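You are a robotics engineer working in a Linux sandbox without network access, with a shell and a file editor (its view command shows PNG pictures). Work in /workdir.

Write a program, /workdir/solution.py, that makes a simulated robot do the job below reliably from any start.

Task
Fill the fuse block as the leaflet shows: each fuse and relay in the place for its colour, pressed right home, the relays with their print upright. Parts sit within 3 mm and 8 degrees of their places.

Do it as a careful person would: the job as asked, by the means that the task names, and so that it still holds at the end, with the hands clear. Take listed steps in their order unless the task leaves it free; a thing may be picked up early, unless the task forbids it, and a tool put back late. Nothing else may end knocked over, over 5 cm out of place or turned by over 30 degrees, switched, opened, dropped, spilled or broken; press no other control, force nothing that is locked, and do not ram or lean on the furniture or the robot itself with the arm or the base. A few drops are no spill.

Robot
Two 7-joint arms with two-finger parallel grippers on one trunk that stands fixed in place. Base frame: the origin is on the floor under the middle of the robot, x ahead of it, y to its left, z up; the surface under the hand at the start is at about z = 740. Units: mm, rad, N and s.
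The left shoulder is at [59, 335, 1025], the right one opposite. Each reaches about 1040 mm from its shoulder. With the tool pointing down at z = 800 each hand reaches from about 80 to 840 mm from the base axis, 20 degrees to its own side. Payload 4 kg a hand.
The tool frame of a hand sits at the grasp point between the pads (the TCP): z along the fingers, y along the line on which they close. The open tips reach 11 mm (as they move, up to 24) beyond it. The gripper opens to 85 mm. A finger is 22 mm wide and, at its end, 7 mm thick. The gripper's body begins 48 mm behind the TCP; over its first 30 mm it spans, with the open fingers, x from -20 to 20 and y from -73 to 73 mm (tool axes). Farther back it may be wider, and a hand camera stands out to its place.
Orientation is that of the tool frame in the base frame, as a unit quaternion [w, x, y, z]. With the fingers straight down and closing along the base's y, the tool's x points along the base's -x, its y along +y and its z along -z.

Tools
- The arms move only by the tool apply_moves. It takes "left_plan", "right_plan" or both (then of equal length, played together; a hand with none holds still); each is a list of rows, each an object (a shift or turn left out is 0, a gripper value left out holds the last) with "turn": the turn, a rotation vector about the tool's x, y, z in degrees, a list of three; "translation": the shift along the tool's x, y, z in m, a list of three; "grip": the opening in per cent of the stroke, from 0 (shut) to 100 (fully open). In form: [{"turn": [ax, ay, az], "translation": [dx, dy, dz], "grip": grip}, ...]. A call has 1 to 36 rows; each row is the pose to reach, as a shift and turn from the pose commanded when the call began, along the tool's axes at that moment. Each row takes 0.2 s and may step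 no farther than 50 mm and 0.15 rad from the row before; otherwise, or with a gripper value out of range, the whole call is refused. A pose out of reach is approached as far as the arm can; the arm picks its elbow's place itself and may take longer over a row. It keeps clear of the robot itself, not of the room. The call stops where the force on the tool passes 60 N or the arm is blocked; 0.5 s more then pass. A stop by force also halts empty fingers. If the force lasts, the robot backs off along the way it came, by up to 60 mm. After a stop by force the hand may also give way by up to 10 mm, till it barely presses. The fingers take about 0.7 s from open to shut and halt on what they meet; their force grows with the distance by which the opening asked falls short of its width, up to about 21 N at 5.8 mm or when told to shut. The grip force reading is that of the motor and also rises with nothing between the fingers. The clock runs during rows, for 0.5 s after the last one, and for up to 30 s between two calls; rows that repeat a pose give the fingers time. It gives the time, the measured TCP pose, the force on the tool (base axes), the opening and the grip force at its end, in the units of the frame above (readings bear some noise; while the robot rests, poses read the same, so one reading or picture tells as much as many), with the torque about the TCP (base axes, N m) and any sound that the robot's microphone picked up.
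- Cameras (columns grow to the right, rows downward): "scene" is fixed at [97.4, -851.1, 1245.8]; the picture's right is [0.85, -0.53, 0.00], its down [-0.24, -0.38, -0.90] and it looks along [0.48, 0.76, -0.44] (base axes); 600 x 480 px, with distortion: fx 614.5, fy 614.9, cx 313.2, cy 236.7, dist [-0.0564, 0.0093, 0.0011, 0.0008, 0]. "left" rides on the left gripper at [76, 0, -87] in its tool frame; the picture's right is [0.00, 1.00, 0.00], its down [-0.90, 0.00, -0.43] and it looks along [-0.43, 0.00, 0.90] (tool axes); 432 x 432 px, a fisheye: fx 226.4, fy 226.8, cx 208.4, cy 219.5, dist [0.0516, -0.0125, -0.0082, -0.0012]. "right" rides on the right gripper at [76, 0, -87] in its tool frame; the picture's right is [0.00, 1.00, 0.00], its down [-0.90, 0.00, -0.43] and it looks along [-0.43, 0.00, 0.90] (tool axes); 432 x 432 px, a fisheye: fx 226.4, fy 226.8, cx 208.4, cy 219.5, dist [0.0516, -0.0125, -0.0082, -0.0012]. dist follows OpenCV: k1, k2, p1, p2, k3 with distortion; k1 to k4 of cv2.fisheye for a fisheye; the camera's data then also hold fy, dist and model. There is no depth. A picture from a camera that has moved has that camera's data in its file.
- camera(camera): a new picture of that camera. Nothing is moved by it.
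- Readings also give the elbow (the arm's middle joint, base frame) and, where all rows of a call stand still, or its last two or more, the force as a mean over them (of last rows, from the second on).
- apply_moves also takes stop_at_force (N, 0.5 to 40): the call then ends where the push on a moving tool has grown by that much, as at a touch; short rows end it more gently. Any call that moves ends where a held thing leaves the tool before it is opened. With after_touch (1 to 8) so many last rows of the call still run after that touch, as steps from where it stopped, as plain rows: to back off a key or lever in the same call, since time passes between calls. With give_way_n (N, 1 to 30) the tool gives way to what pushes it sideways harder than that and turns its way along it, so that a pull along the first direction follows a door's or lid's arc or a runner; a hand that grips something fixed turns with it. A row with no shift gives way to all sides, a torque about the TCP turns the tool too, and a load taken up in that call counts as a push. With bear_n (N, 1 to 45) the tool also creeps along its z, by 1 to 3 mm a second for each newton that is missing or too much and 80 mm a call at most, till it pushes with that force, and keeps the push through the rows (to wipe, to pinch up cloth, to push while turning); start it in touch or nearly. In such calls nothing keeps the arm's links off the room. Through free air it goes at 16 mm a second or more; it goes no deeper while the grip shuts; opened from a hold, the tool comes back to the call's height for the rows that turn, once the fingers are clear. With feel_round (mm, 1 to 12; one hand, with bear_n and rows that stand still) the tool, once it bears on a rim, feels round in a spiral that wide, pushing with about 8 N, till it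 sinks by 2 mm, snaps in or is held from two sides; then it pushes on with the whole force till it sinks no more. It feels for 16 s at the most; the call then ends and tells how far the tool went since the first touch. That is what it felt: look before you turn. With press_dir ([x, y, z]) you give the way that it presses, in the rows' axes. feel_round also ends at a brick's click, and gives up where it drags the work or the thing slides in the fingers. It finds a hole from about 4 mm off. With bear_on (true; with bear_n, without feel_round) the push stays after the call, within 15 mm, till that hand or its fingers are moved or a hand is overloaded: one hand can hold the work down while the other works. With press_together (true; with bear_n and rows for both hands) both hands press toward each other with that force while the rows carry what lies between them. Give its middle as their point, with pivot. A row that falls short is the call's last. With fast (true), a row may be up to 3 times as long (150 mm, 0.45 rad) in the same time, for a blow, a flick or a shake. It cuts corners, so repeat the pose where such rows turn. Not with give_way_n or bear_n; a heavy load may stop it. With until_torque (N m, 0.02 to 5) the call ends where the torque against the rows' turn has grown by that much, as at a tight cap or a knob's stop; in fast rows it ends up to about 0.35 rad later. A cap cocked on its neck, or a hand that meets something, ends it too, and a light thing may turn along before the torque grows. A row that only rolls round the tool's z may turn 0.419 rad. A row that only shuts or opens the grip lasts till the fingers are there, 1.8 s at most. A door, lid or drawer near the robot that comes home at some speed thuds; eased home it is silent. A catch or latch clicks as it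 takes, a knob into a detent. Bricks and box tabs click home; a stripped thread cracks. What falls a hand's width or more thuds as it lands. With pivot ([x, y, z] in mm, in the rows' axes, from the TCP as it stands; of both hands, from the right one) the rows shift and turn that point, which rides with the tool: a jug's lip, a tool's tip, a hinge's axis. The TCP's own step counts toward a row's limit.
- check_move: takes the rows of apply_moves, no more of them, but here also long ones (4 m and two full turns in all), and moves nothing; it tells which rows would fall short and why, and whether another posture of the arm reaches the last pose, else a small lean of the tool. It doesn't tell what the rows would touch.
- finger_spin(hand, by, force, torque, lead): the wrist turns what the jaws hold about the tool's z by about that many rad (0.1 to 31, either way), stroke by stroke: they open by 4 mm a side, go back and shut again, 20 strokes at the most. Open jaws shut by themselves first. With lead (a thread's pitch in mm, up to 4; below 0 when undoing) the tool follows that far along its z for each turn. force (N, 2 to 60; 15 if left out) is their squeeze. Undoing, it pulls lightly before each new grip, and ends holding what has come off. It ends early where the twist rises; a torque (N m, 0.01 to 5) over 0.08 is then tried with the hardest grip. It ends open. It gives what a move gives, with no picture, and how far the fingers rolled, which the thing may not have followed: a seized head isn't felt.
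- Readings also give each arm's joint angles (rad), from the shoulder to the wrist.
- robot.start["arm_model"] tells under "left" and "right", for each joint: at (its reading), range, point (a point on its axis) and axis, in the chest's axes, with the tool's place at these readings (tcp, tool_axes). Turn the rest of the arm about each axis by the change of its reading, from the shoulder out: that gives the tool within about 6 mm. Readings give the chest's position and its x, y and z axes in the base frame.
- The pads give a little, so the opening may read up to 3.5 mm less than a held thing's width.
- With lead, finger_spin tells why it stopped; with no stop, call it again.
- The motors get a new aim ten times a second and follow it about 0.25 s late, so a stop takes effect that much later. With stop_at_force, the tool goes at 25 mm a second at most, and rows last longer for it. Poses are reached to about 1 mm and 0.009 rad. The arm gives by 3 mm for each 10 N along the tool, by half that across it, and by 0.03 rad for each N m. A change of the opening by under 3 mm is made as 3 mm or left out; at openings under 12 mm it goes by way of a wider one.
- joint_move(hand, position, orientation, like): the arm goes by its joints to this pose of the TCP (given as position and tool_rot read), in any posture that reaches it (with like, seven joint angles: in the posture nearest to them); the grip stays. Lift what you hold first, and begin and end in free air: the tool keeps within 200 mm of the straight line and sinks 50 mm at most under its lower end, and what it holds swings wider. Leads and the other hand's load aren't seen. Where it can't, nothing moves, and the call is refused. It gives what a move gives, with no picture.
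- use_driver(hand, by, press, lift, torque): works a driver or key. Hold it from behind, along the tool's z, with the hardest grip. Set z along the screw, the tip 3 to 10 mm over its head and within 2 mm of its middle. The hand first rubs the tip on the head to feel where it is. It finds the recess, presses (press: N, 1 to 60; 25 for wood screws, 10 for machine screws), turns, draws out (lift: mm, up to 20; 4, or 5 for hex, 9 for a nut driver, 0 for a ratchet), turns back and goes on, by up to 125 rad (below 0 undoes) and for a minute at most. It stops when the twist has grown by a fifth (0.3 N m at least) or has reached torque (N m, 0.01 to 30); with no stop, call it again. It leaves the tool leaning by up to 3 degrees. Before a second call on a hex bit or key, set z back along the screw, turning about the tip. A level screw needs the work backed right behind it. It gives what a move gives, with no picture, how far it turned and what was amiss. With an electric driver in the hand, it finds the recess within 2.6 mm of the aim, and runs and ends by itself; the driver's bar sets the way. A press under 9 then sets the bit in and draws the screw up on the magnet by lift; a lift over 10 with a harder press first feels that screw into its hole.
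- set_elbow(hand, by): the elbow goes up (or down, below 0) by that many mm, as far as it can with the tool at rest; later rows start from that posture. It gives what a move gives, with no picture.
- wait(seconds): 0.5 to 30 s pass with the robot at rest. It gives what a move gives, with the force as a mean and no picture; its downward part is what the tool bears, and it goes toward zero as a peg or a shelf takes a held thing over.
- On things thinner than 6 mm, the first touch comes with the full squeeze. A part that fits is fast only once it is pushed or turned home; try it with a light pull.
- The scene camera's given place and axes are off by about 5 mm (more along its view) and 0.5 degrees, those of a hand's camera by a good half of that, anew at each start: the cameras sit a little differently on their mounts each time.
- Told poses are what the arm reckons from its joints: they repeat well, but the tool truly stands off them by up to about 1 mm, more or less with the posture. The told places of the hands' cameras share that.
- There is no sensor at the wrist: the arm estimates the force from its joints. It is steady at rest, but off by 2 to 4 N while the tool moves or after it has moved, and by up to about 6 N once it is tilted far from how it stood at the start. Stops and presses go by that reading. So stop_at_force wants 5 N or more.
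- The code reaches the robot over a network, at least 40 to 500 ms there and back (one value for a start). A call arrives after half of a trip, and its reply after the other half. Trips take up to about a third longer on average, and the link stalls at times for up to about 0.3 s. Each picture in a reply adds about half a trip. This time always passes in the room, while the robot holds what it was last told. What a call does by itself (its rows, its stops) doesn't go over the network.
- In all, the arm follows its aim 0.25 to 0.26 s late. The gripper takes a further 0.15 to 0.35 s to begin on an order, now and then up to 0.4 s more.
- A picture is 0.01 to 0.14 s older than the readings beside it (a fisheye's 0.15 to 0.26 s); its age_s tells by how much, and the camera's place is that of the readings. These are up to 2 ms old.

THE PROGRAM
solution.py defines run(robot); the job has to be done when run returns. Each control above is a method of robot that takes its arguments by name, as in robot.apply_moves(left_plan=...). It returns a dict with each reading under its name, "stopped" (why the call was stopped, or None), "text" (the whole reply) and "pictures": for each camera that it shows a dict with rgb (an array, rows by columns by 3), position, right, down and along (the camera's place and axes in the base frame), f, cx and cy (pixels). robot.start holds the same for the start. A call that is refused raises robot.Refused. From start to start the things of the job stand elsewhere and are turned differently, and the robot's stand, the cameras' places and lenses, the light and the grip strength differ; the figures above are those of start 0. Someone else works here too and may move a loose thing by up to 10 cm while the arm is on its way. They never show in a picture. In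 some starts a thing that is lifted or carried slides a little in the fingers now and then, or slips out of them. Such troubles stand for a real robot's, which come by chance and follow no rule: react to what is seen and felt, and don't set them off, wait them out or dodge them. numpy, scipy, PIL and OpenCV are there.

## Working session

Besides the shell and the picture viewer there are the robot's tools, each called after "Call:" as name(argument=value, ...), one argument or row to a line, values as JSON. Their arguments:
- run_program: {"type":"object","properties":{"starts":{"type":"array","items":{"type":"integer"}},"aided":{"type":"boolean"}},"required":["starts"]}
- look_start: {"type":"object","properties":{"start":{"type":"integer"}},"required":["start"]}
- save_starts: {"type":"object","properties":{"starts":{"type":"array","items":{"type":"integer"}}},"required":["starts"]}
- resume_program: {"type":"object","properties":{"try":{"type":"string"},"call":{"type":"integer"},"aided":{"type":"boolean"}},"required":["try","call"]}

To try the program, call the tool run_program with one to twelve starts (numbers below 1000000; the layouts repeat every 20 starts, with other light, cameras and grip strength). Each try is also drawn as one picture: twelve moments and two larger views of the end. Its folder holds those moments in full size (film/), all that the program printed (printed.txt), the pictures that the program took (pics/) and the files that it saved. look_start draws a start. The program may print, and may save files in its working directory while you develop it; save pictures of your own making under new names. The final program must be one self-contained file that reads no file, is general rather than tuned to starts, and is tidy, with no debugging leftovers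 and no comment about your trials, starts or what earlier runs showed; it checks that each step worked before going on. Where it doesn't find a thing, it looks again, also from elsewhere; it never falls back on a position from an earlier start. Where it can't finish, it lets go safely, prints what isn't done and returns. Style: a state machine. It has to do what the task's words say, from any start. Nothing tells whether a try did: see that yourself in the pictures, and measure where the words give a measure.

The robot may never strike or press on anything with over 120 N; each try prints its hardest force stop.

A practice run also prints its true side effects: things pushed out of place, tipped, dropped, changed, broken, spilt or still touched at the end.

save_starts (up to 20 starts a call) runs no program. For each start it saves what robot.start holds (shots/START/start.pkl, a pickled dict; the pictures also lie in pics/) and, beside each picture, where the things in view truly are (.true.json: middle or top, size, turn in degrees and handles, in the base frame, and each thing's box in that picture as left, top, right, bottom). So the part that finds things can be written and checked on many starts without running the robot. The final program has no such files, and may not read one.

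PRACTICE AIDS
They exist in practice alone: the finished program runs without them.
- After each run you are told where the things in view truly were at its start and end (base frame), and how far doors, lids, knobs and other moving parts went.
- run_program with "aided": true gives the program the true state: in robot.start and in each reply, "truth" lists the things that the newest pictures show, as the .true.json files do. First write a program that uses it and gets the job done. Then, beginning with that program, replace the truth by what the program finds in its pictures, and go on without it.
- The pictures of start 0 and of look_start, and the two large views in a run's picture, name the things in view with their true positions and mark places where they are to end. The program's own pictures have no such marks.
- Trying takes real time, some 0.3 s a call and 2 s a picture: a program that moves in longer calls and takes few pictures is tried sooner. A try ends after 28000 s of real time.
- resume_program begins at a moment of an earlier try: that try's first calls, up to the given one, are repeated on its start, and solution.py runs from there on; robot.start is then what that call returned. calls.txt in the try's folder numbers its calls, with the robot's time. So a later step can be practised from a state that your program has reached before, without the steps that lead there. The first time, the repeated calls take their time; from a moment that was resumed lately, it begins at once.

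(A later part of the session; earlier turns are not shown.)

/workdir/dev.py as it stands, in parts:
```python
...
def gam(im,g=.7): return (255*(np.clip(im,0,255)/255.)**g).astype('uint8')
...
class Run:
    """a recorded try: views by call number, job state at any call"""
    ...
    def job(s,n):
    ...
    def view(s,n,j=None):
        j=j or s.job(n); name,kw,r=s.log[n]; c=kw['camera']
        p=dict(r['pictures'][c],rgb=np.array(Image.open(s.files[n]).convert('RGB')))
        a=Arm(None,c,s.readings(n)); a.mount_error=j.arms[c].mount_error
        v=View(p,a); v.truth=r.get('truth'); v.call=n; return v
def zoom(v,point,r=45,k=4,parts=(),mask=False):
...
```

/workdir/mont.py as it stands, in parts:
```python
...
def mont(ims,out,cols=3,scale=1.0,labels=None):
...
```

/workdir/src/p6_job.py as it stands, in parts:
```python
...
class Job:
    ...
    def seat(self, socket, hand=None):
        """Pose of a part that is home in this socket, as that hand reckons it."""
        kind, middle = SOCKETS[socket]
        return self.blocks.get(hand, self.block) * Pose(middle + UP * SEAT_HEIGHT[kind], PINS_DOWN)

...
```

View /workdir/start0/pics/000_scene.png

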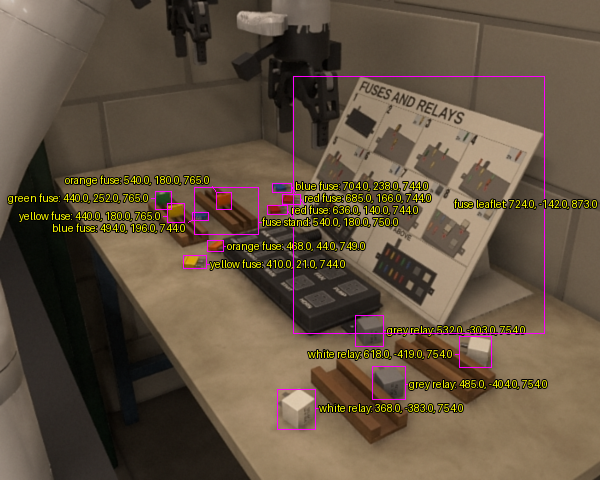

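```bash
cd /workdir && cat t15.py && cat truth.py && cat mont.py && ls runs runs/012_start9 && grep -v '^   \[' runs/012_start19/notes.txt | cut -c1-200 && cat shots/0/pics/*scene.true.json | head -c 2500
```

```text
from dev import *
R=Run('012_start9'); ims=[];lab=[]
for n in (105,106,112,114,115,120,125,145):
    j=R.job(n); v=R.view(n,j); pose=j.holder.pose*j.held if j.holder and n!=125 else j.seat(8)
    ims.append(zoom(v,pose.pos,50,4,[(j.part.model,pose)],mask=True)); lab.append(n)
    print(n,pose.pos+6.2*pose.rot[:,2],[(t['centre'],t['yaw'],t['tilt']) for t in v.truth if 'yellow' in t['name']])
mont(ims,'v/t.png',4,1,lab)
import json
def things(s):
    out={}
    for c in ('scene','right','left'):
        for t in json.load(open(f'/workdir/shots/{s}/pics/000_{c}.true.json'))['things']:
            out[(t['name'],tuple(t['centre']))]=t
    return list(out.values())
if __name__=='__main__':
    import pickle
    for s in range(20):
        d=pickle.load(open(f'/workdir/shots/{s}/start.pkl','rb'))
        print('start',s,'L',d['left_position'],'R',d['right_position'],'chest',d['chest position'])
        print('   '+'; '.join(f"{t['name'].replace(' fuse','F').replace(' relay','R')} {int(t['centre'][0])},{int(t['centre'][1])},{int(t['centre'][2])} y{int(t['yaw'])} t{t['tilt']}" for t in sorted(things(s),key=lambda t:t['name'].split()[::-1])))
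import sys,pickle,numpy as np,cv2
from geo import *
def mont(ims,out,cols=3,scale=1.0,labels=None):
    ims=[cv2.resize(i,None,fx=scale,fy=scale,interpolation=cv2.INTER_CUBIC if scale>1 else cv2.INTER_AREA) if scale!=1 else i.copy() for i in ims]
    ims=[np.dstack([i]*3) if i.ndim==2 else i for i in ims]
    h=max(i.shape[0] for i in ims); w=max(i.shape[1] for i in ims)
    rows=-(-len(ims)//cols); M=np.zeros((rows*h,cols*w,3),np.uint8)
    for k,i in enumerate(ims):
        i=np.ascontiguousarray(i)
        if labels: cv2.putText(i,str(labels[k]),(3,12),0,.42,(255,0,255),1)
        M[k//cols*h:k//cols*h+i.shape[0],k%cols*w:k%cols*w+i.shape[1]]=i
    save(out,M)
if __name__=='__main__':
    d=sys.argv[1]; sc=float(sys.argv[2]); cols=int(sys.argv[3]); names=sys.argv[4:]
    mont([load(f'{d}/{n}.pkl')['rgb'] for n in names],'v/t.png',cols,sc,names)
runs:
002_start5
003_start0
004_start0
005_start0
006_start0
007_start0
008_start0
009_start1
009_start13
009_start9
010_start0
010_start1
010_start2
010_start3
010_start4
010_start5
010_start6
010_start7
010_start8
010_start9
011_start10
011_start11
011_start12
011_start13
011_start14
011_start15
011_start16
011_start17
011_start18
011_start19
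012_start1
012_start19
012_start5
012_start9

runs/012_start9:
calls.txt
film
film.png
log.pkl
notes.txt
pics
printed.txt
solution.py
states.pkl
find_block t0 n0 
calibrate t20.7 n5 
read_leaflet t34.5 n15 
calibrate t49.0 n23 
survey t78.6 n37 
choose t139.5 n87 
approach t139.5 n87 yellow s8 at [322.3 177.2 744.8] pins [10.  2. -1.] sc 2.13 pass right cost 1.3 op 41.0 h 11
pick t175.3 n91 yellow s8 at [323.3 178.3 744.6] pins [10.  2. -1.] sc 2.71 pass right cost 1.3 op 41.0 h 10
hand_over t182.8 n95 yellow s8 at [323.3 178.3 744.6] pins [10.  2. -1.] sc 2.71 held [-6.  -0.  19.7] [57.  0.  5.]
inspect t206.0 n109 yellow s8 at [323.3 178.3 744.6] pins [10.  2. -1.] sc 2.71 held [ 0.  -0.  19.1] [ 0.  0. 57.]
insert t207.5 n113 yellow s8 at [323.3 178.3 744.6] pins [10.  2. -1.] sc 2.71 held [ 0.6 -0.  19. ] [ 1.  0. 57.]
choose t227.9 n123 
approach t227.9 n123 yellow s2 at [487.1 335.7 744.5] pins [ 4.  9. -1.] sc 2.09 drag left cost 14.1 op 0.0 h -21
drag t236.2 n129 yellow s2 at [487.3 335.9 744.5] pins [4. 9. 0.] sc 2.61 drag left cost 14.1 op 0.0 h -21
choose t249.6 n134 
approach t249.6 n134 yellow s2 at [487.3 503.9 744.5] pins [4. 9. 0.] sc 2.61 pass left cost 1.3 op 41.0 h 69
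TROUBLE the yellow fuse isn't where it was
recover t259.4 n140 yellow s2 at [487.3 503.9 744.5] pins [4. 9. 0.] sc 2.61
search t262.2 n141 yellow s2 at [487.3 503.9 744.5] pins [4. 9. 0.] sc 2.61
choose t277.9 n155 
approach t277.9 n155 yellow s2 at [491.2 411.2 744.6] pins [ 4.  9. -1.] sc 2.34 drag left cost 13.1 op 0.0 h -21
drag t298.9 n161 yellow s2 at [491.7 411.5 744.5] pins [4. 9. 0.] sc 2.57 drag left cost 13.1 op 0.0 h -22
choose t310.4 n166 
approach t310.4 n166 yellow s2 at [491.7 499.5 744.5] pins [4. 9. 0.] sc 2.57 pass left cost 1.3 op 41.0 h 68
TROUBLE the yellow fuse isn't where it was
recover t320.2 n172 yellow s2 at [491.7 499.5 744.5] pins [4. 9. 0.] sc 2.57
search t323.1 n173 yellow s2 at [491.7 499.5 744.5] pins [4. 9. 0.] sc 2.57
choose t338.9 n187 
approach t338.9 n187 yellow s2 at [495.3 472.3 744.7] pins [ 4.  9. -1.] sc 2.35 drag left cost 12.4 op 0.0 h -22
drag t359.6 n193 yellow s2 at [495.7 472.6 744.4] pins [4. 9. 0.] sc 2.56 drag left cost 12.4 op 0.0 h -22
choose t368.6 n197 
approach t368.6 n197 yellow s2 at [495.7 504.6 744.4] pins [4. 9. 0.] sc 2.56 pass left cost 1.3 op 41.0 h 68
pick t378.5 n203 yellow s2 at [496.8 499.7 744.9] pins [ 4.  9. -1.] sc 2.25 pass left cost 1.3 op 41.0 h 67
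hand_over t387.0 n207 yellow s2 at [496.8 499.7 744.9] pins [ 4.  9. -1.] sc 2.25 held [-5.7  0.  20.4] [57.  0.  5.]
inspect t415.6 n220 yellow s2 at [496.8 499.7 744.9] pins [ 4.  9. -1.] sc 2.25 held [-0.2 -0.  19.1] [-0.  0. 57.]
insert t417.2 n224 yellow s2 at [496.8 499.7 744.9] pins [ 4.  9. -1.] sc 2.25 held [-0.5  0.  19.5] [-0.  0. 57.]
Traceback (most recent call last):
  File "solution.py", line 1641, in run
    _run(rec)
    ~~~~^^^^^
  File "solution.py", line 1568, in run
    Job(robot).run()
    ~~~~~~~~~~~~~~^^
  File "solution.py", line 1163, in run
    state = state()
  File "solution.py", line 1622, in g
    if REC.time > LIMIT and name != 'finish': raise RuntimeError('dev time limit')
                                              ^^^^^^^^^^^^^^^^^^^^^^^^^^^^^^^^^^^^
RuntimeError: dev time limit
{"time_s": 0.0, "things": [{"name": "orange fuse", "centre": [540.0, 180.0, 765.0], "size": [9.0, 29.0, 34.0], "yaw": 90.0, "tilt": 0, "foot_top_z": [748.0, 783.0], "box": [216, 192, 231, 209]}, {"name": "yellow fuse", "centre": [440.0, 180.0, 765.0], "size": [9.0, 29.0, 34.0], "yaw": 90.0, "tilt": 0, "foot_top_z": [748.0, 783.0], "box": [167, 203, 184, 222]}, {"name": "red fuse", "centre": [636.0, 140.0, 744.0], "size": [9.0, 29.0, 34.0], "yaw": -15.0, "tilt": 87, "foot_top_z": [738.0, 749.0], "box": [267, 205, 287, 214]}, {"name": "green fuse", "centre": [440.0, 252.0, 765.0], "size": [9.0, 29.0, 34.0], "yaw": 90.0, "tilt": 0, "foot_top_z": [748.0, 783.0], "box": [155, 191, 171, 209]}, {"name": "blue fuse", "centre": [704.0, 238.0, 744.0], "size": [9.0, 29.0, 34.0], "yaw": -7.0, "tilt": 87, "foot_top_z": [738.0, 749.0], "box": [272, 183, 291, 192]}, {"name": "green fuse", "centre": [550.0, 46.0, 747.0], "size": [9.0, 29.0, 34.0], "yaw": 12.0, "tilt": 87, "foot_top_z":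 [738.0, 755.0]}, {"name": "blue fuse", "centre": [494.0, 196.0, 744.0], "size": [9.0, 29.0, 34.0], "yaw": 58.0, "tilt": 87, "foot_top_z": [738.0, 749.0], "box": [192, 212, 208, 220]}, {"name": "yellow fuse", "centre": [410.0, 21.0, 744.0], "size": [9.0, 29.0, 34.0], "yaw": -35.0, "tilt": 87, "foot_top_z": [738.0, 749.0], "box": [183, 255, 206, 268]}, {"name": "orange fuse", "centre": [468.0, 44.0, 749.0], "size": [9.0, 29.0, 34.0], "yaw": 117.0, "tilt": 104, "foot_top_z": [740.0, 757.0], "box": [207, 240, 223, 251]}, {"name": "red fuse", "centre": [685.0, 166.0, 744.0], "size": [9.0, 29.0, 34.0], "yaw": -41.0, "tilt": 87, "foot_top_z": [738.0, 749.0], "box": [282, 194, 300, 204]}, {"name": "grey relay", "centre": [485.0, -404.0, 754.0], "size": [28.0, 28.0, 37.0], "yaw": 78.0, "tilt": 90, "foot_top_z": [740.0, 768.0], "box": [372, 366, 405, 399]}, {"name": "white relay", "centre": [368.0, -383.0, 754.0], "size": [28.0, 28.0, 37.0], "yaw": 104.0, "tilt": 90, "foot_top_z": [740.0, 768.0], "box": [277, 389, 315, 429]}, {"name": "white relay", "centre": [618.0, -419.0, 754.0], "size": [28.0, 28.0, 37.0], "yaw": -148.0, "tilt": 90, "foot_top_z": [740.0, 768.0], "box": [459, 336, 491, 367]}, {"name": "grey relay", "centre": [532.0, -303.0, 754.0], "size": [28.0, 28.0, 37.0], "yaw": 77.0, "tilt": 90, "foot_top_z": [740.0, 768.0], "box": [355, 315, 383, 346]}, {"name": "fuse leaflet", "centre": [724.0, -142.0, 873.0], "size": [420.0, 193.0, 265.0], "yaw": -91.0, "tilt": 0, "foot_top_z": [740.0, 100
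```

```bash
cd /workdir && cat e5.py && ls runs/008_start0 runs/008_start0/pics runs/007_start0/pics && cat runs/008_start0/printed.txt | head -40; grep -n '' runs/012_start9/notes.txt | sed -n '135,150p' | cut -c1-220
```

```text
def run(robot):
    b=Bot(robot); A,B='right','left'
    b.go(B,([420,250,950],DOWN),grip=47)
    a=104
    u=np.array([math.cos(math.radians(a)),math.sin(math.radians(a)),0])
    c=np.array([368,-383,0])-6*u
    b.go(A,(c+[0,0,880],DOWN),grip=48)
    b.spin(A,a-180); R=b.cmd[A][1]
    b.go(A,(c+[0,0,800],R),hold=1)
    b.snap(A,'p0')
    b.go(A,(c+[0,0,766],R),step=4,stop_at_force=6)
    b.go(A,b.cmd[A],grip=0); b.snap(A,'p1')
    b.go(A,(c+[0,0,875],R)); r=b.snap(A,'p2'); print(tr(r,'white'))
    H=np.array([400,-80,860.])   # body centre
    b.go(A,(H+[0,0,11],R))
    b.spin(A,-270-(a-180)); RA=b.cmd[A][1]; print(RA)
    RB=np.array([[-1,0,0],[0,0,-1],[0,-1,0]]).T
    pB=H-RB[:,2]*(23.2-3)
    b.go(B,(pB-RB[:,2]*100,RB),hold=1); b.snap(B,'h0b')
    b.go(B,(pB-RB[:,2]*25,RB),hold=1); b.snap(B,'h1b'); b.snap('scene','h0s')
    b.go(B,(pB,RB),step=5,hold=1,stop_at_force=6); b.snap(A,'h2a'); b.snap(B,'h2b')
    b.go(B,b.cmd[B],grip=0); print(b.last['right_contact_force'])
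    b.go(A,b.cmd[A],grip=48)
    b.go(A,(H+[0,0,50],RA),hold=1); b.snap(A,'h3a'); r=b.snap(B,'h3b'); print(tr(r,'white'))
    b.go(A,(H+[0,-30,80],RA),([400,-400,950],RA))
    b.go(B,([400,-80,900],RB),([420,-120,900],DOWN),([500,-176,850],DOWN),([500,-176,822],DOWN),hold=1); r=b.snap(B,'i0'); print(tr(r,'white'))
    b.go(B,b.cmd[B],hold=3,bear_n=15,feel_round=4)
    r=b.snap(B,'i1'); print(tr(r,'white'))
runs/007_start0/pics:
000_left.json
000_left.png
000_right.json
000_right.png
000_scene.json
000_scene.png
013_left.json
013_left.png
018_left.json
018_left.png
020_left.json
020_left.png
024_left.json
024_left.png
025_right.json
025_right.png
026_scene.json
026_scene.png
028_right.json
028_right.png
030_left.json
030_left.png
031_right.json
031_right.png
036_left.json
036_left.png
037_right.json
037_right.png
041_right.json
041_right.png
044_right.json
044_right.png
047_right.json
047_right.png

runs/008_start0:
calls.txt
film
film.png
h0b.pkl
h0s.pkl
h1b.pkl
h2a.pkl
h2b.pkl
h3a.pkl
h3b.pkl
i0.pkl
i1.pkl
p0.pkl
p1.pkl
p2.pkl
pics
printed.txt
solution.py

runs/008_start0/pics:
000_left.json
000_left.png
000_right.json
000_right.png
000_scene.json
000_scene.png
006_right.json
006_right.png
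010_right.json
010_right.png
012_right.json
012_right.png
017_left.json
017_left.png
019_left.json
019_left.png
020_scene.json
020_scene.png
022_right.json
022_right.png
023_left.json
023_left.png
028_right.json
028_right.png
029_left.json
029_left.png
032_left.json
032_left.png
036_left.json
036_left.png
mv l 4 t 1.6 p [419.2 249.9 950.1] err [-0.8 -0.1  0.1] [ 0.11 -0.11  0.  ] F [-0.4, -0.8, -0.2] T [0.15, 0.01, 0.2] op 40.5  q [-0.3   0.33 -0.67  1.88  0.24  1.02  2.67] 
mv r 8 t 3.8 p [ 369.2 -389.3  879.5] err [-0.25 -0.48 -0.5 ] [0.11 0.11 0.23] F [0.0, 0.8, 0.5] T [-0.12, 0.12, 0.03] op 40.8  q [-0.83  0.39 -0.82  2.15  0.41  0.76  2.89] 
mv r 4 t 5.3 p [ 370.6 -389.   879.6] err [ 1.15 -0.18 -0.4 ] [ 0.41 -0.03 -0.35] F [0.1, -0.7, 0.3] T [0.0, 0.11, -0.04] op 40.8  q [-0.12  0.27  0.09  2.18 -0.04  0.69  2.05] 
mv r 3 t 6.5 p [ 370.  -389.1  800.1] err [ 0.55 -0.28  0.1 ] [ 0.09 -0.07 -0.1 ] F [-0.1, 0.7, 0.7] T [-0.11, -0.03, -0.02] op 40.8  q [-0.15  0.47  0.05  2.27 -0.06  0.4   2.07] 
mv r 9 t 9.1 p [ 369.5 -388.7  765.8] err [ 0.05  0.12 -0.2 ] [ 0.09 -0.07 -0.1 ] F [-0.4, 0.5, 1.4] T [-0.03, -0.05, 0.08] op 40.8  q [-0.17  0.57  0.03  2.29 -0.07  0.28  2.07] 
mv r 1 t 10.4 p [ 369.5 -388.7  766. ] err [0.05 0.12 0.  ] [ 0.09 -0.07 -0.1 ] F [-0.5, 0.4, 1.5] T [0.0, -0.04, 0.1] op 27.9  q [-0.17  0.57  0.03  2.29 -0.07  0.28  2.07] 
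mv r 3 t 11.8 p [ 368.4 -388.9  875.6] err [-1.05 -0.08  0.6 ] [ 0.09 -0.07 -0.03] F [-0.7, -0.1, -0.6] T [0.0, -0.06, -0.02] op 27.9  q [-0.13  0.28  0.08  2.18 -0.04  0.68  2.05] 
[('white relay', [367.0, -383.0, 864.0], 19.0, 90), ('white relay', [618.0, -419.0, 754.0], -148.0, 90)]
mv r 8 t 14.1 p [400.  -79.5 870.4] err [ 0.   0.5 -0.6] [-0.02  0.16 -0.03] F [0.1, 0.2, -0.1] T [-0.06, -0.09, 0.06] op 27.9  q [ 0.62  0.48 -0.02  1.85  0.02  0.81  1.17] 
mv r 9 t 17.4 p [400.4 -79.6 871.2] err [0.4 0.4 0.2] [ 0.   -0.16  0.32] F [-0.9, -0.1, 0.6] T [-0.15, -0.24, 0.01] op 27.9  q [ 1.44  0.89  1.4   1.88 -0.94  1.25 -1.29] 
[[ 0. -1.  0.]
 [-1. -0.  0.]
 [-0. -0. -1.]]
mv l 14 t 20.2 p [412.  162.3 912. ] err [ 12.  122.1  52. ] [53.64 -0.34 -0.84] F [-0.9, -0.5, 0.5] T [0.11, -0.1, 0.15] op 40.5 stopped in row 7 (left hand): the arm was blocked (upper arm on something outside); the co q [-0.8   0.7  -1.12  2.08 -0.01  0.59  3.  ] {'the left upper arm leant on something, up to 44 N': '', 'hardest press of base, trunk or arm so far': '43 N', 'stops so far': 1}
mv l 9 t 22.1 p [410.4 149.1 912.1] err [ 10.4 183.9  52.1] [51.93 -0.5  -2.18] F [0.9, -1.6, 0.0] T [0.3, 0.34, 0.09] op 40.5 stopped in row 2 (left hand): the arm was blocked (upper arm on something outside); the co q [-0.78  0.7  -1.11  2.09 -0.06  0.55  3.05] {'the left upper arm leant on something, up to 65 N': '', 'hardest press of base, trunk or arm so far': '63 N', 'stops so far': 2}
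mv l 36 t 24.5 p [410.3 123.9 912.4] err [  8.41 145.72  42.93] [41.14 -0.45 -3.28] F [1.0, -0.9, -1.4] T [0.02, 0.31, -0.07] op 40.5 stopped in row 4 (left hand): the arm was blocked (upper arm on something outside); the co q [-0.74  0.74 -1.16  2.11  0.01  0.48  2.96] {'the left upper arm leant on something, up to 76 N': '', 'hardest press of base, trunk or arm so far': '74 N', 'stops so far': 3}
mv l 1 t 26.4 p [410.3 123.9 912.5] err [0.  0.  0.1] [0.01 0.15 0.07] F [1.1, -0.8, -1.3] T [0.01, 0.34, -0.08] op 0.0  q [-0.75  0.74 -1.16  2.11  0.01  0.48  2.96] {'hardest press of base, trunk or arm so far': '74 N', 'stops so far': 3}
[-0.4, 0.3, 0.3]
mv r 1 t 27.6 p [400.8 -80.  870.9] err [ 0.8  0.  -0.1] [ 0.   -0.16  0.32] F [-0.5, 0.1, 0.7] T [-0.05, -0.12, -0.03] op 41.1  q [ 1.44  0.89  1.4   1.88 -0.94  1.25 -1.29] {'heard': 'thud', 'hardest press of base, trunk or arm so far': '74 N', 'stops so far': 3}
mv r 2 t 28.6 p [400.3 -79.9 909.5] err [ 0.3  0.1 -0.5] [-0.16 -0.    0.32] F [-0.8, -0.8, 1.6] T [0.14, -0.2, -0.15] op 40.8  q [ 1.47  0.83  1.45  1.83 -0.86  1.31 -1.35] {'hardest press of base, trunk or arm so far': '74 N', 'stops so far': 3}
[('white relay', [422.0, -82.0, 754.0], 141.0, 90), ('white relay', [618.0, -419.0, 754.0], -148.0, 90)]
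mv r 10 t 31.6 p [ 402.  -400.1  949.6] err [ 2.  -0.1 -0.4] [0.08 0.08 0.32] F [-0.5, -0.1, 0.5] T [-0.02, -0.06, -0.02] op 41.1  q [ 0.82  0.53  1.48  1.98 -0.58  1.18 -0.66] {'hardest press of base, trunk or arm so far': '74 N', 'stops so far': 3}
mv l 25 t 32.5 p [411.1 110.6 912. ] err [-88.9 286.6  90. ] [-41.86   2.46  -3.17] F [0.9, -1.3, -1.2] T [0.06, 0.19, 0.01] op 0.0 stopped in row 2 (left hand): the arm was blocked; the commanded pose is now the measured  q [-0.74  0.79 -1.18  2.12  0.03  0.44  2.95] {'the left upper arm leant on something, up to 49 N': '', 'hardest press of base, trunk or arm so far': '74 N', 'stops so far': 4}
[('white relay', [422.0, -82.0, 754.0], 141.0, 90), ('white relay', [618.0, -419.0, 754.0], -148.0, 90)]
mv l 4 t 45.3 p [413.2  58.7 852.4] err [  2.1 -51.9 -59.6] [0.05 0.15 0.07] F [0.1, -0.2, -0.4] T [0.04, 0.27, 0.06] op 0.0  q [-0.49  0.89 -1.01  2.14  0.09  0.2   2.89] {'the left upper arm leant on something, up to 11 N': '', 'hardest press of base, trunk or arm so far': '74 N', 'stops so far': 4}
[('white relay', [422.0, -82.0, 754.0], 141.0, 90), ('white relay', [618.0, -419.0, 754.0], -148.0, 90)]
135:   [124] apply l 4 t 234.4 p [652.7, 118.9, 868.4] F [-1.3, -0.4, 0.1] op 17.6 q [0.28, 1.33, -0.04, 0.13, -0.09, 1.99, -0.3] 
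136:   [125] camera left
137:press t234.4 n125 yellow s8 at [444.2  99.7 745.9] pins [ 7.  7. -1.] sc 2.62
138:   [126] apply l 6 t 236.5 p [657.1, 117.4, 843.5] F [0.7, 0.2, -1.1] op 0.0 q [0.34, 0.95, 0.01, 1.0, -0.01, 1.19, -0.34] 
139:   [127] apply l 7 stop_at_force t 238.2 p [658.2, 116.3, 830.5] F [-1.1, 0.6, 0.8] op 0.0 q [0.34, 0.96, 0.01, 1.01, -0.01, 1.16, -0.34] stopped in row 6 (left hand): the force on the tool changed by as much as was 
140:   [128] apply l 3 bear_n t 239.4 p [659.4, 114.1, 829.4] F [-4.2, -0.6, 21.8] op 0.0 q [0.34, 0.97, 0.0, 1.01, -0.01, 1.15, -0.34] 
141:   [129] apply l 4 t 240.8 p [657.2, 117.4, 873.1] F [0.3, -1.4, -0.9] op 0.0 q [0.34, 0.92, 0.01, 0.97, -0.01, 1.25, -0.34] 
142:   [130] apply l 2 t 241.8 p [657.7, 116.1, 889.6] F [1.2, -0.6, -0.6] op 0.0 q [0.35, 0.91, 0.01, 0.93, -0.01, 1.3, -0.34] 
143:choose t241.8 n130 
144:approach t241.8 n130 yellow s2 at [445.5 255.6 744.9] pins [ 2. 10. -0.] sc 1.97 pass left cost 1.3 op 41.0 h 81
145:   [131] apply l 2 t 242.8 p [658.2, 116.1, 899.9] F [0.5, -1.4, -1.0] op 0.0 q [0.35, 0.9, 0.01, 0.91, -0.01, 1.33, -0.34] 
146:   [132] joint l 0 t 247.6 p [437.5, 207.1, 900.6] F [1.1, 0.9, -0.1] op 0.0 q [0.34, 0.38, 0.03, 1.9, -0.02, 0.86, -1.71] 
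147:   [133] apply l 3 t 248.7 p [437.9, 207.1, 822.9] F [-1.2, -0.8, -0.4] op 41.3 q [0.34, 0.53, 0.04, 1.98, -0.03, 0.63, -1.7] 
148:   [134] camera left
149:   [135] apply l 3 t 250.2 p [446.5, 261.3, 814.7] F [0.6, -1.4, -1.5] op 41.3 q [0.18, 0.54, 0.01, 2.0, -0.01, 0.59, -1.58] 
150:   [136] camera left
```

```bash
cd /workdir && python3 -c "
from dev import *
ims=[np.array(Image.open(f'runs/008_start0/pics/{n}.png').convert('RGB')) for n in ('006_right','010_right','012_right','028_right')]
ims=[gam(i[160:340,120:300],.7) for i in ims]
mont(ims,'v/t.png',4,2.2)
R=Run('012_start19'); ims=[];lab=[]
for n in (102,103,110,112,115):
    if R.log[n][0]!='camera': print(n,'no'); continue
    j=R.job(n); v=R.view(n,j); ims.append(gam(v.rgb)); lab.append(n)
print([n for n,l in enumerate(R.log) if l[0]=='camera' and n>88])
"

```

```text
102 no
115 no
[89, 91, 103, 104, 110, 112, 113, 118, 123, 127, 129, 138, 140, 145, 147, 149, 151, 153, 155, 159, 161, 170, 172, 177, 179, 181, 183, 185, 187, 191, 193, 201, 203, 214, 215, 221, 223, 224, 229, 234]
```

View /workdir/v/t.png

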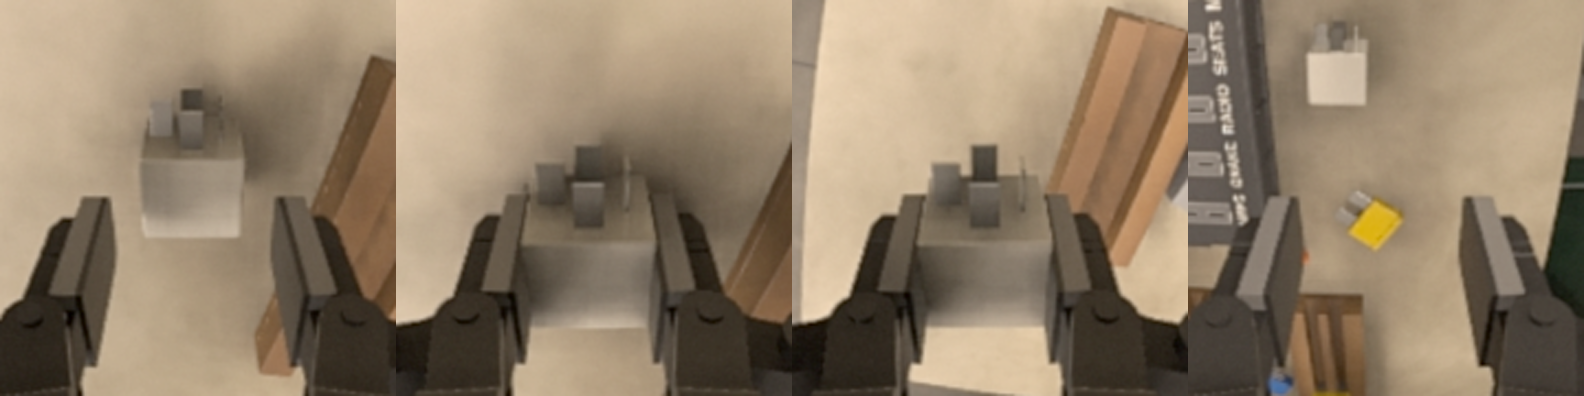

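```bash
cd /workdir && cat > t16.py <<'E'
from dev import *
R=Run('012_start19'); ims=[];lab=[]
for n in (91,103,104,110,112,113,118):
    j=R.job(n); v=R.view(n,j)
    pose=j.holder.pose*j.held if j.holder and n!=118 else (j.seat(8) if n==118 else j.part.pose)
    ims.append(zoom(v,pose.pos,36,5.4)); lab.append(n)
    print(n,v.hand,pose.pos+6.2*pose.rot[:,2],[(t['centre'],t['yaw'],t['tilt']) for t in v.truth if 'yellow' in t['name']])
mont(ims,'v/t.png',4,1,lab)
E
python3 t16.py; sed -n '/^pick/,/^choose/p' runs/012_start19/notes.txt | head -36 | cut -c1-260; grep -B8 -A6 'left the tool' runs/012_start5/notes.txt | cut -c1-240 | head -40
```

```text
91 right [328.39 178.31 744.37] [([490.0, 342.0, 744.0], 69.0, 87), ([328.0, 179.0, 744.0], 11.0, 87)]
103 left [388.5   73.49 849.63] [([490.0, 342.0, 744.0], 69.0, 87), ([388.0, 75.0, 848.0], -87.0, 87)]
104 right [388.5   73.49 849.63] [([490.0, 342.0, 744.0], 69.0, 87), ([388.0, 75.0, 849.0], -87.0, 87)]
110 right [388.51  75.7  849.12] [([490.0, 342.0, 744.0], 69.0, 87), ([388.0, 75.0, 849.0], -88.0, 87)]
112 right [388.41  75.6  849.12] [([490.0, 342.0, 744.0], 69.0, 87), ([388.0, 75.0, 849.0], -88.0, 87)]
113 left [388.41  75.6  849.12] [([490.0, 342.0, 744.0], 69.0, 87), ([388.0, 75.0, 849.0], -88.0, 87)]
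118 left [557.67 166.47 778.25] [([490.0, 342.0, 744.0], 69.0, 87), ([557.0, 167.0, 820.0], -90.0, 1)]
pick t175.3 n91 yellow s8 at [323.3 178.3 744.6] pins [10.  2. -1.] sc 2.71 pass right cost 1.3 op 41.0 h 10
   [92] apply r 2 t 176.9 p [328.7, 179.4, 809.8] F [-0.2, -0.4, -0.4] op 41.6 q [0.97, 0.88, -0.21, 1.31, 0.2, 0.98, -1.04] 
   [93] apply r 12 stop_at_force t 180.0 p [329.4, 178.9, 764.3] F [2.0, 0.6, -0.3] op 41.6 q [0.98, 0.94, -0.2, 1.34, 0.2, 0.89, -1.05] 
   [94] apply r 1 t 181.3 p [329.4, 179.2, 765.2] F [1.3, 1.4, 0.4] op 29.2 q [0.98, 0.94, -0.2, 1.35, 0.2, 0.87, -1.05] 
   [95] apply r 4 t 182.8 p [329.1, 179.9, 809.4] F [1.1, 1.3, -0.5] op 29.2 q [0.97, 0.88, -0.21, 1.31, 0.19, 0.97, -1.04] 
hand_over t182.8 n95 yellow s8 at [323.3 178.3 744.6] pins [10.  2. -1.] sc 2.71 held [-6.  -0.  19.7] [57.  0.  5.]
   [96] apply l 2 t 183.8 p [330.2, 570.0, 900.3] F [0.5, 0.8, -0.1] op 85.2 q [-0.67, 0.32, 0.08, 2.01, -0.04, 0.82, 0.78] 
   [97] joint l 0 t 187.3 p [388.9, 269.8, 900.1] F [0.4, -1.4, -1.3] op 85.2 q [-0.67, 1.11, -0.03, 1.92, -0.91, 1.62, 1.47] 
   [98] apply l 3 t 189.0 p [388.9, 269.9, 850.2] F [2.2, -1.7, -0.9] op 21.6 q [-0.67, 1.23, -0.03, 1.86, -0.91, 1.58, 1.52] 
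   [99] apply r 4 t 190.5 p [329.1, 179.4, 900.9] F [1.0, 1.3, 0.1] op 29.2 q [0.97, 0.76, -0.22, 1.21, 0.16, 1.18, -1.01] 
   [100] joint r 0 t 195.4 p [388.6, 73.9, 900.5] F [2.2, 2.0, 0.9] op 29.2 q [0.9, 0.63, 0.03, 1.46, -0.02, 1.05, -2.44] 
   [101] apply r 2 t 196.5 p [388.5, 73.9, 870.0] F [-0.6, -1.6, 0.4] op 29.2 q [0.91, 0.67, 0.03, 1.5, -0.02, 0.98, -2.44] 
   [102] apply l 4 t 198.0 p [387.6, 155.0, 850.4] F [1.3, -2.1, -1.2] op 21.6 q [-0.5, 1.25, -0.14, 2.04, -1.12, 1.38, 1.64] 
   [103] camera left
   [104] camera right
   [105] apply l 2 t 199.9 p [388.1, 127.1, 852.4] F [0.7, -2.9, -0.3] op 21.6 q [-0.45, 1.2, -0.17, 2.09, -1.21, 1.31, 1.65] 
   [106] apply l 7 stop_at_force t 202.0 p [388.6, 100.5, 851.1] F [-0.1, -1.2, 0.5] op 21.6 q [-0.4, 1.21, -0.21, 2.11, -1.27, 1.27, 1.68] 
   [107] apply l 1 t 203.2 p [388.6, 100.9, 850.5] F [0.1, -1.1, 0.4] op 8.8 q [-0.4, 1.21, -0.21, 2.11, -1.27, 1.27, 1.68] 
   [108] apply r 1 t 204.7 p [388.5, 73.8, 870.3] F [0.0, -1.4, -0.5] op 38.0 q [0.91, 0.67, 0.03, 1.5, -0.02, 0.98, -2.44] 
   [109] apply r 3 t 206.0 p [388.1, 74.1, 905.8] F [0.4, 0.6, -0.3] op 38.0 q [0.91, 0.62, 0.04, 1.45, -0.02, 1.07, -2.44] 
inspect t206.0 n109 yellow s8 at [323.3 178.3 744.6] pins [10.  2. -1.] sc 2.71 held [ 0.  -0.  19.1] [ 0.  0. 57.]
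   [110] camera right
   [111] apply r 3 t 207.5 p [388.0, 33.6, 880.1] F [0.1, 0.4, 0.3] op 38.0 q [0.86, 0.59, 0.04, 1.61, -0.03, 0.94, -2.39] 
   [112] camera right
   [113] camera left
insert t207.5 n113 yellow s8 at [323.3 178.3 744.6] pins [10.  2. -1.] sc 2.71 held [ 0.6 -0.  19. ] [ 1.  0. 57.]
   [114] apply r 10 t 211.2 p [397.1, -310.1, 898.9] F [1.1, 0.6, -0.4] op 38.0 q [0.16, 0.27, 0.13, 2.08, -0.05, 0.79, -1.58] 
   [115] apply l 3 t 212.4 p [388.3, 101.5, 900.4] F [1.9, -1.5, 0.1] op 8.8 q [-0.41, 1.07, -0.23, 2.17, -1.28, 1.28, 1.6] 
   [116] joint l 0 t 218.9 p [557.9, 166.7, 900.7] F [0.4, 1.6, 0.1] op 8.8 q [0.32, 0.64, 0.01, 1.44, -0.01, 1.07, -0.29] 
   [117] apply l 3 t 220.2 p [557.0, 166.5, 845.8] F [-0.4, 1.6, 1.2] op 8.8 q [0.32, 0.71, 0.01, 1.51, -0.02, 0.93, -0.29] 
   [118] camera left
   [119] apply l 3 t 221.9 p [557.0, 166.7, 818.9] F [0.9, -0.1, -0.1] op 8.8 q [0.34, 0.72, 0.02, 1.59, -0.0, 0.79, -0.32] 
   [120] apply l 3 bear_n t 225.1 p [557.2, 166.9, 804.4] F [0.4, 0.8, -1.1] op 8.8 q [0.34, 0.75, 0.02, 1.59, -0.0, 0.77, -0.32] stopped in row 3 (left hand): it sank and bears again, or is held from two sides; the commanded pose is now the measured one the l
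   [121] apply l 1 t 226.4 p [557.2, 166.9, 804.4] F [-0.1, 0.9, -0.7] op 17.6 q [0.34, 0.75, 0.02, 1.59, -0.0, 0.77, -0.32] 
   [122] apply l 4 t 227.9 p [557.3, 167.1, 860.1] F [1.2, 1.6, -0.2] op 17.2 q [0.34, 0.67, 0.02, 1.54, -0.0, 0.91, -0.32] 
   [123] camera left
   [92] apply l 3 t 173.7 p [308.7, 203.9, 814.2] F [0.7, -0.5, 1.4] op 41.2 q [0.48, 0.39, 0.02, 2.37, -0.01, 0.39, -2.12] 
   [93] camera left
pick t173.7 n93 yellow s2 at [309.1 197.2 744.6] pins [-1. 10. -1.] sc 2.48 pass left cost 3.2 op 41.0 h 95
   [94] apply l 3 t 175.3 p [314.7, 205.4, 812.7] F [-0.1, -0.4, 0.2] op 41.2 q [0.15, 0.43, -0.18, 2.33, -0.17, 0.43, -1.81] 
   [95] apply l 12 stop_at_force t 178.2 p [310.7, 200.3, 767.5] F [0.7, -0.1, 1.1] op 41.2 q [0.17, 0.57, -0.19, 2.37, -0.19, 0.25, -1.8] 
   [96] apply l 1 t 179.6 p [312.0, 200.5, 771.4] F [1.1, 0.9, 11.1] op 0.0 q [0.17, 0.56, -0.18, 2.36, -0.19, 0.26, -1.8] 
TROUBLE the fingers shut to 0.0 mm on a yellow fuse
recover t179.6 n96 yellow s2 at [309.1 197.2 744.6] pins [-1. 10. -1.] sc 2.48
   [97] apply l 4 t 180.6 p [314.2, 205.5, 809.9] F [1.6, -0.1, 1.0] op 0.0 q [0.13, 0.44, -0.2, 2.33, -0.16, 0.42, -1.83] stopped in row 3 (left hand): the held thing left the tool; the commanded pose is now the measured one
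TROUBLE the left arm was stopped: stopped in row 3 (left hand): the held thing left the tool; the commanded pose is now the measured one
recover t180.6 n97 yellow s2 at [309.1 197.2 744.6] pins [-1. 10. -1.] sc 2.48
   [98] apply l 4 t 182.0 p [318.2, 213.1, 864.7] F [-0.5, -1.7, 0.7] op 0.0 q [0.11, 0.29, -0.19, 2.26, -0.16, 0.65, -1.81] 
search t182.0 n98 yellow s2 at [309.1 197.2 744.6] pins [-1. 10. -1.] sc 2.48
   [99] apply l 2 t 182.9 p [318.3, 212.9, 900.8] F [1.2, -0.4, -0.2] op 0.0 q [0.1, 0.2, -0.18, 2.2, -0.16, 0.79, -1.83] 
   [100] joint l 0 t 186.8 p [280.2, 118.0, 900.3] F [0.9, -1.2, 1.0] op 0.0 q [0.72, 0.21, -0.04, 2.16, 0.01, 0.77, -0.77] 
   [101] apply l 2 t 188.2 p [280.2, 117.9, 874.7] F [-0.8, -1.4, 0.0] op 84.8 q [0.72, 0.27, -0.04, 2.21, 0.02, 0.67, -0.78] 
```

View /workdir/v/t.png

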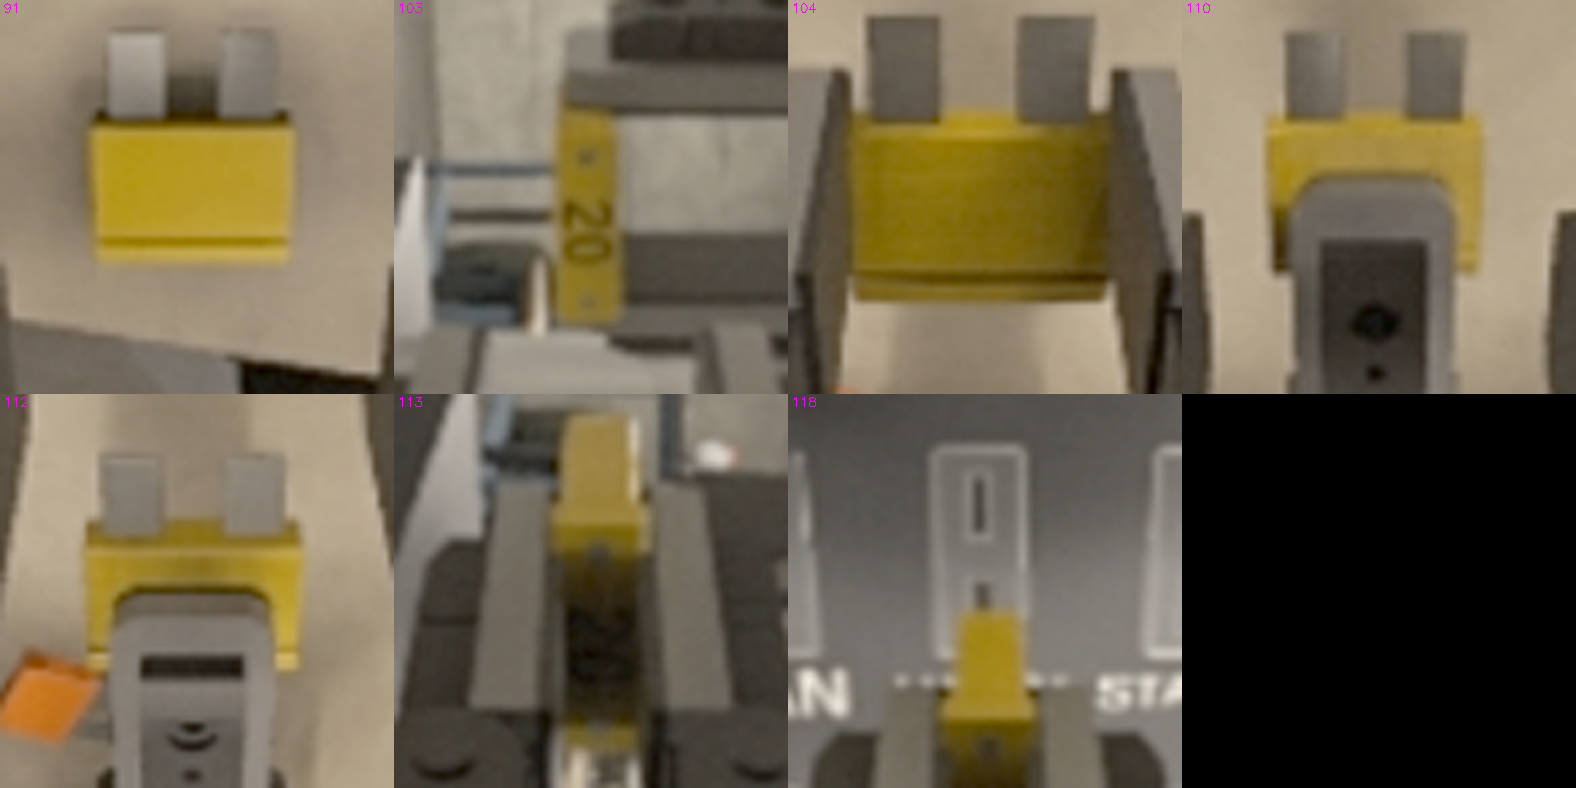

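```bash
cd /workdir && cat > t17.py <<'E'
from dev import *
R=Run('012_start5'); ims=[];lab=[]
for n,l in enumerate(R.log):
    if l[0]=='camera' and 88<n<108:
        print(n,[(t['centre'],t['yaw'],t['tilt']) for t in l[2]['truth'] if 'yellow' in t['name']])
for n in (94,95,96,97): print(n,[(t['centre'],t['yaw'],t['tilt']) for t in R.log[n][2].get('truth',[]) if 'yellow' in t['name']])
j=R.job(95); print(j.part.pose.pos,j.part.pose.rot,j.grasp.tool.pos,j.grasp.tool.rot,j.table)
for n in (91,93):
    j=R.job(95); v=R.view(n,j); ims.append(zoom(v,j.part.pose.pos,60,4,[(j.part.model,j.part.pose)]))
mont(ims,'v/t.png',4,1)
E
python3 t17.py; grep -v '^   \[' runs/012_start5/notes.txt | cut -c1-170 | sed -n '6,60p'
```

```text
91 [([308.0, 203.0, 744.0], 96.0, 87), ([408.0, 170.0, 744.0], -15.0, 87)]
93 [([308.0, 203.0, 744.0], 96.0, 87), ([408.0, 170.0, 744.0], -15.0, 87)]
102 [([296.0, 201.0, 744.0], 96.0, 87), ([408.0, 170.0, 744.0], -15.0, 87)]
104 [([296.0, 201.0, 744.0], 96.0, 87), ([408.0, 170.0, 744.0], -15.0, 87)]
106 [([296.0, 201.0, 744.0], 96.0, 87), ([408.0, 170.0, 744.0], -15.0, 87)]
94 [([308.0, 203.0, 744.0], 96.0, 87), ([408.0, 170.0, 744.0], -15.0, 87)]
95 [([308.0, 203.0, 744.0], 96.0, 87), ([408.0, 170.0, 744.0], -15.0, 87)]
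96 [([297.0, 201.0, 744.0], 95.0, 87), ([408.0, 170.0, 744.0], -15.0, 87)]
97 [([296.0, 201.0, 744.0], 96.0, 87), ([408.0, 170.0, 744.0], -15.0, 87)]
[309.07 197.18 744.64] [[-0.99  0.08 -0.09]
 [-0.08  0.13  0.99]
 [ 0.09  0.99 -0.12]] [310.97 200.15 767.73] [[-0.09  0.99 -0.08]
 [ 0.99  0.08 -0.13]
 [-0.12 -0.09 -0.99]] 740.3460712505274
choose t130.3 n87 
approach t130.3 n87 yellow s2 at [309.3 198.  744.2] pins [-1. 10.  0.] sc 2.27 pass left cost 1.3 op 41.0 h 95
pick t173.7 n93 yellow s2 at [309.1 197.2 744.6] pins [-1. 10. -1.] sc 2.48 pass left cost 3.2 op 41.0 h 95
TROUBLE the fingers shut to 0.0 mm on a yellow fuse
recover t179.6 n96 yellow s2 at [309.1 197.2 744.6] pins [-1. 10. -1.] sc 2.48
TROUBLE the left arm was stopped: stopped in row 3 (left hand): the held thing left the tool; the commanded pose is now the measured one
recover t180.6 n97 yellow s2 at [309.1 197.2 744.6] pins [-1. 10. -1.] sc 2.48
search t182.0 n98 yellow s2 at [309.1 197.2 744.6] pins [-1. 10. -1.] sc 2.48
choose t194.5 n112 
approach t194.5 n112 yellow s2 at [297.5 195.4 744.6] pins [-1. 10. -0.] sc 2.35 pass left cost 1.3 op 41.0 h 95
pick t235.4 n118 yellow s2 at [297.4 194.7 744.7] pins [-1. 10. -1.] sc 2.59 pass left cost 1.3 op 41.0 h 95
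hand_over t242.3 n122 yellow s2 at [297.4 194.7 744.7] pins [-1. 10. -1.] sc 2.59 held [-6.  -0.  20.2] [57. -0.  5.]
inspect t259.3 n134 yellow s2 at [297.4 194.7 744.7] pins [-1. 10. -1.] sc 2.59 held [ 0.2  0.  19.5] [-0.  0. 57.]
insert t260.6 n138 yellow s2 at [297.4 194.7 744.7] pins [-1. 10. -1.] sc 2.59 held [ 0.1  0.  19.4] [ 0. -0. 57.]
choose t281.8 n148 
approach t281.8 n148 yellow s8 at [414.4 168.8 744.6] pins [-10.   2.  -1.] sc 2.52 drag left cost 12.2 op 0.0 h 76
drag t290.1 n153 yellow s8 at [414.2 168.8 744.5] pins [-10.   3.   0.] sc 2.60 drag left cost 12.2 op 0.0 h 75
choose t298.3 n157 
approach t298.3 n157 yellow s8 at [430.2 168.8 744.5] pins [-10.   3.   0.] sc 2.60 pass left cost 1.6 op 41.0 h 165
pick t315.7 n163 yellow s8 at [426.9 168.9 744.7] pins [-10.   3.  -1.] sc 2.64 pass left cost 1.9 op 41.0 h 165
hand_over t323.6 n167 yellow s8 at [426.9 168.9 744.7] pins [-10.   3.  -1.] sc 2.64 held [ 0.  -0.  20.2] [57.  0.  5.]
inspect t355.8 n180 yellow s8 at [426.9 168.9 744.7] pins [-10.   3.  -1.] sc 2.64 held [-0.1  0.  19.9] [ 0.  0. 57.]
insert t357.0 n184 yellow s8 at [426.9 168.9 744.7] pins [-10.   3.  -1.] sc 2.64 held [-0.3  0.  19.1] [ 0. -0. 57.]
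choose t378.5 n194 
approach t378.5 n194 green s0 at [300.4 342.2 763.6] pins [-3.  2. -9.] sc 1.00 insert left cost 0.2 op 20.0 h -20
pick t390.6 n200 green s0 at [296.5 353.  745.3] pins [-4. -9. -0.] sc 2.41 pass left cost 1.3 op 41.0 h -114
TROUBLE the fingers shut to 0.0 mm on a green fuse
recover t407.1 n205 green s0 at [296.5 353.  745.3] pins [-4. -9. -0.] sc 2.41
search t408.5 n206 green s0 at [296.5 353.  745.3] pins [-4. -9. -0.] sc 2.41
Traceback (most recent call last):
  File "solution.py", line 1641, in run
    _run(rec)
    ~~~~^^^^^
  File "solution.py", line 1568, in run
    Job(robot).run()
    ~~~~~~~~~~~~~~^^
  File "solution.py", line 1163, in run
    state = state()
  File "solution.py", line 1622, in g
    if REC.time > LIMIT and name != 'finish': raise RuntimeError('dev time limit')
                                              ^^^^^^^^^^^^^^^^^^^^^^^^^^^^^^^^^^^^
RuntimeError: dev time limit
```

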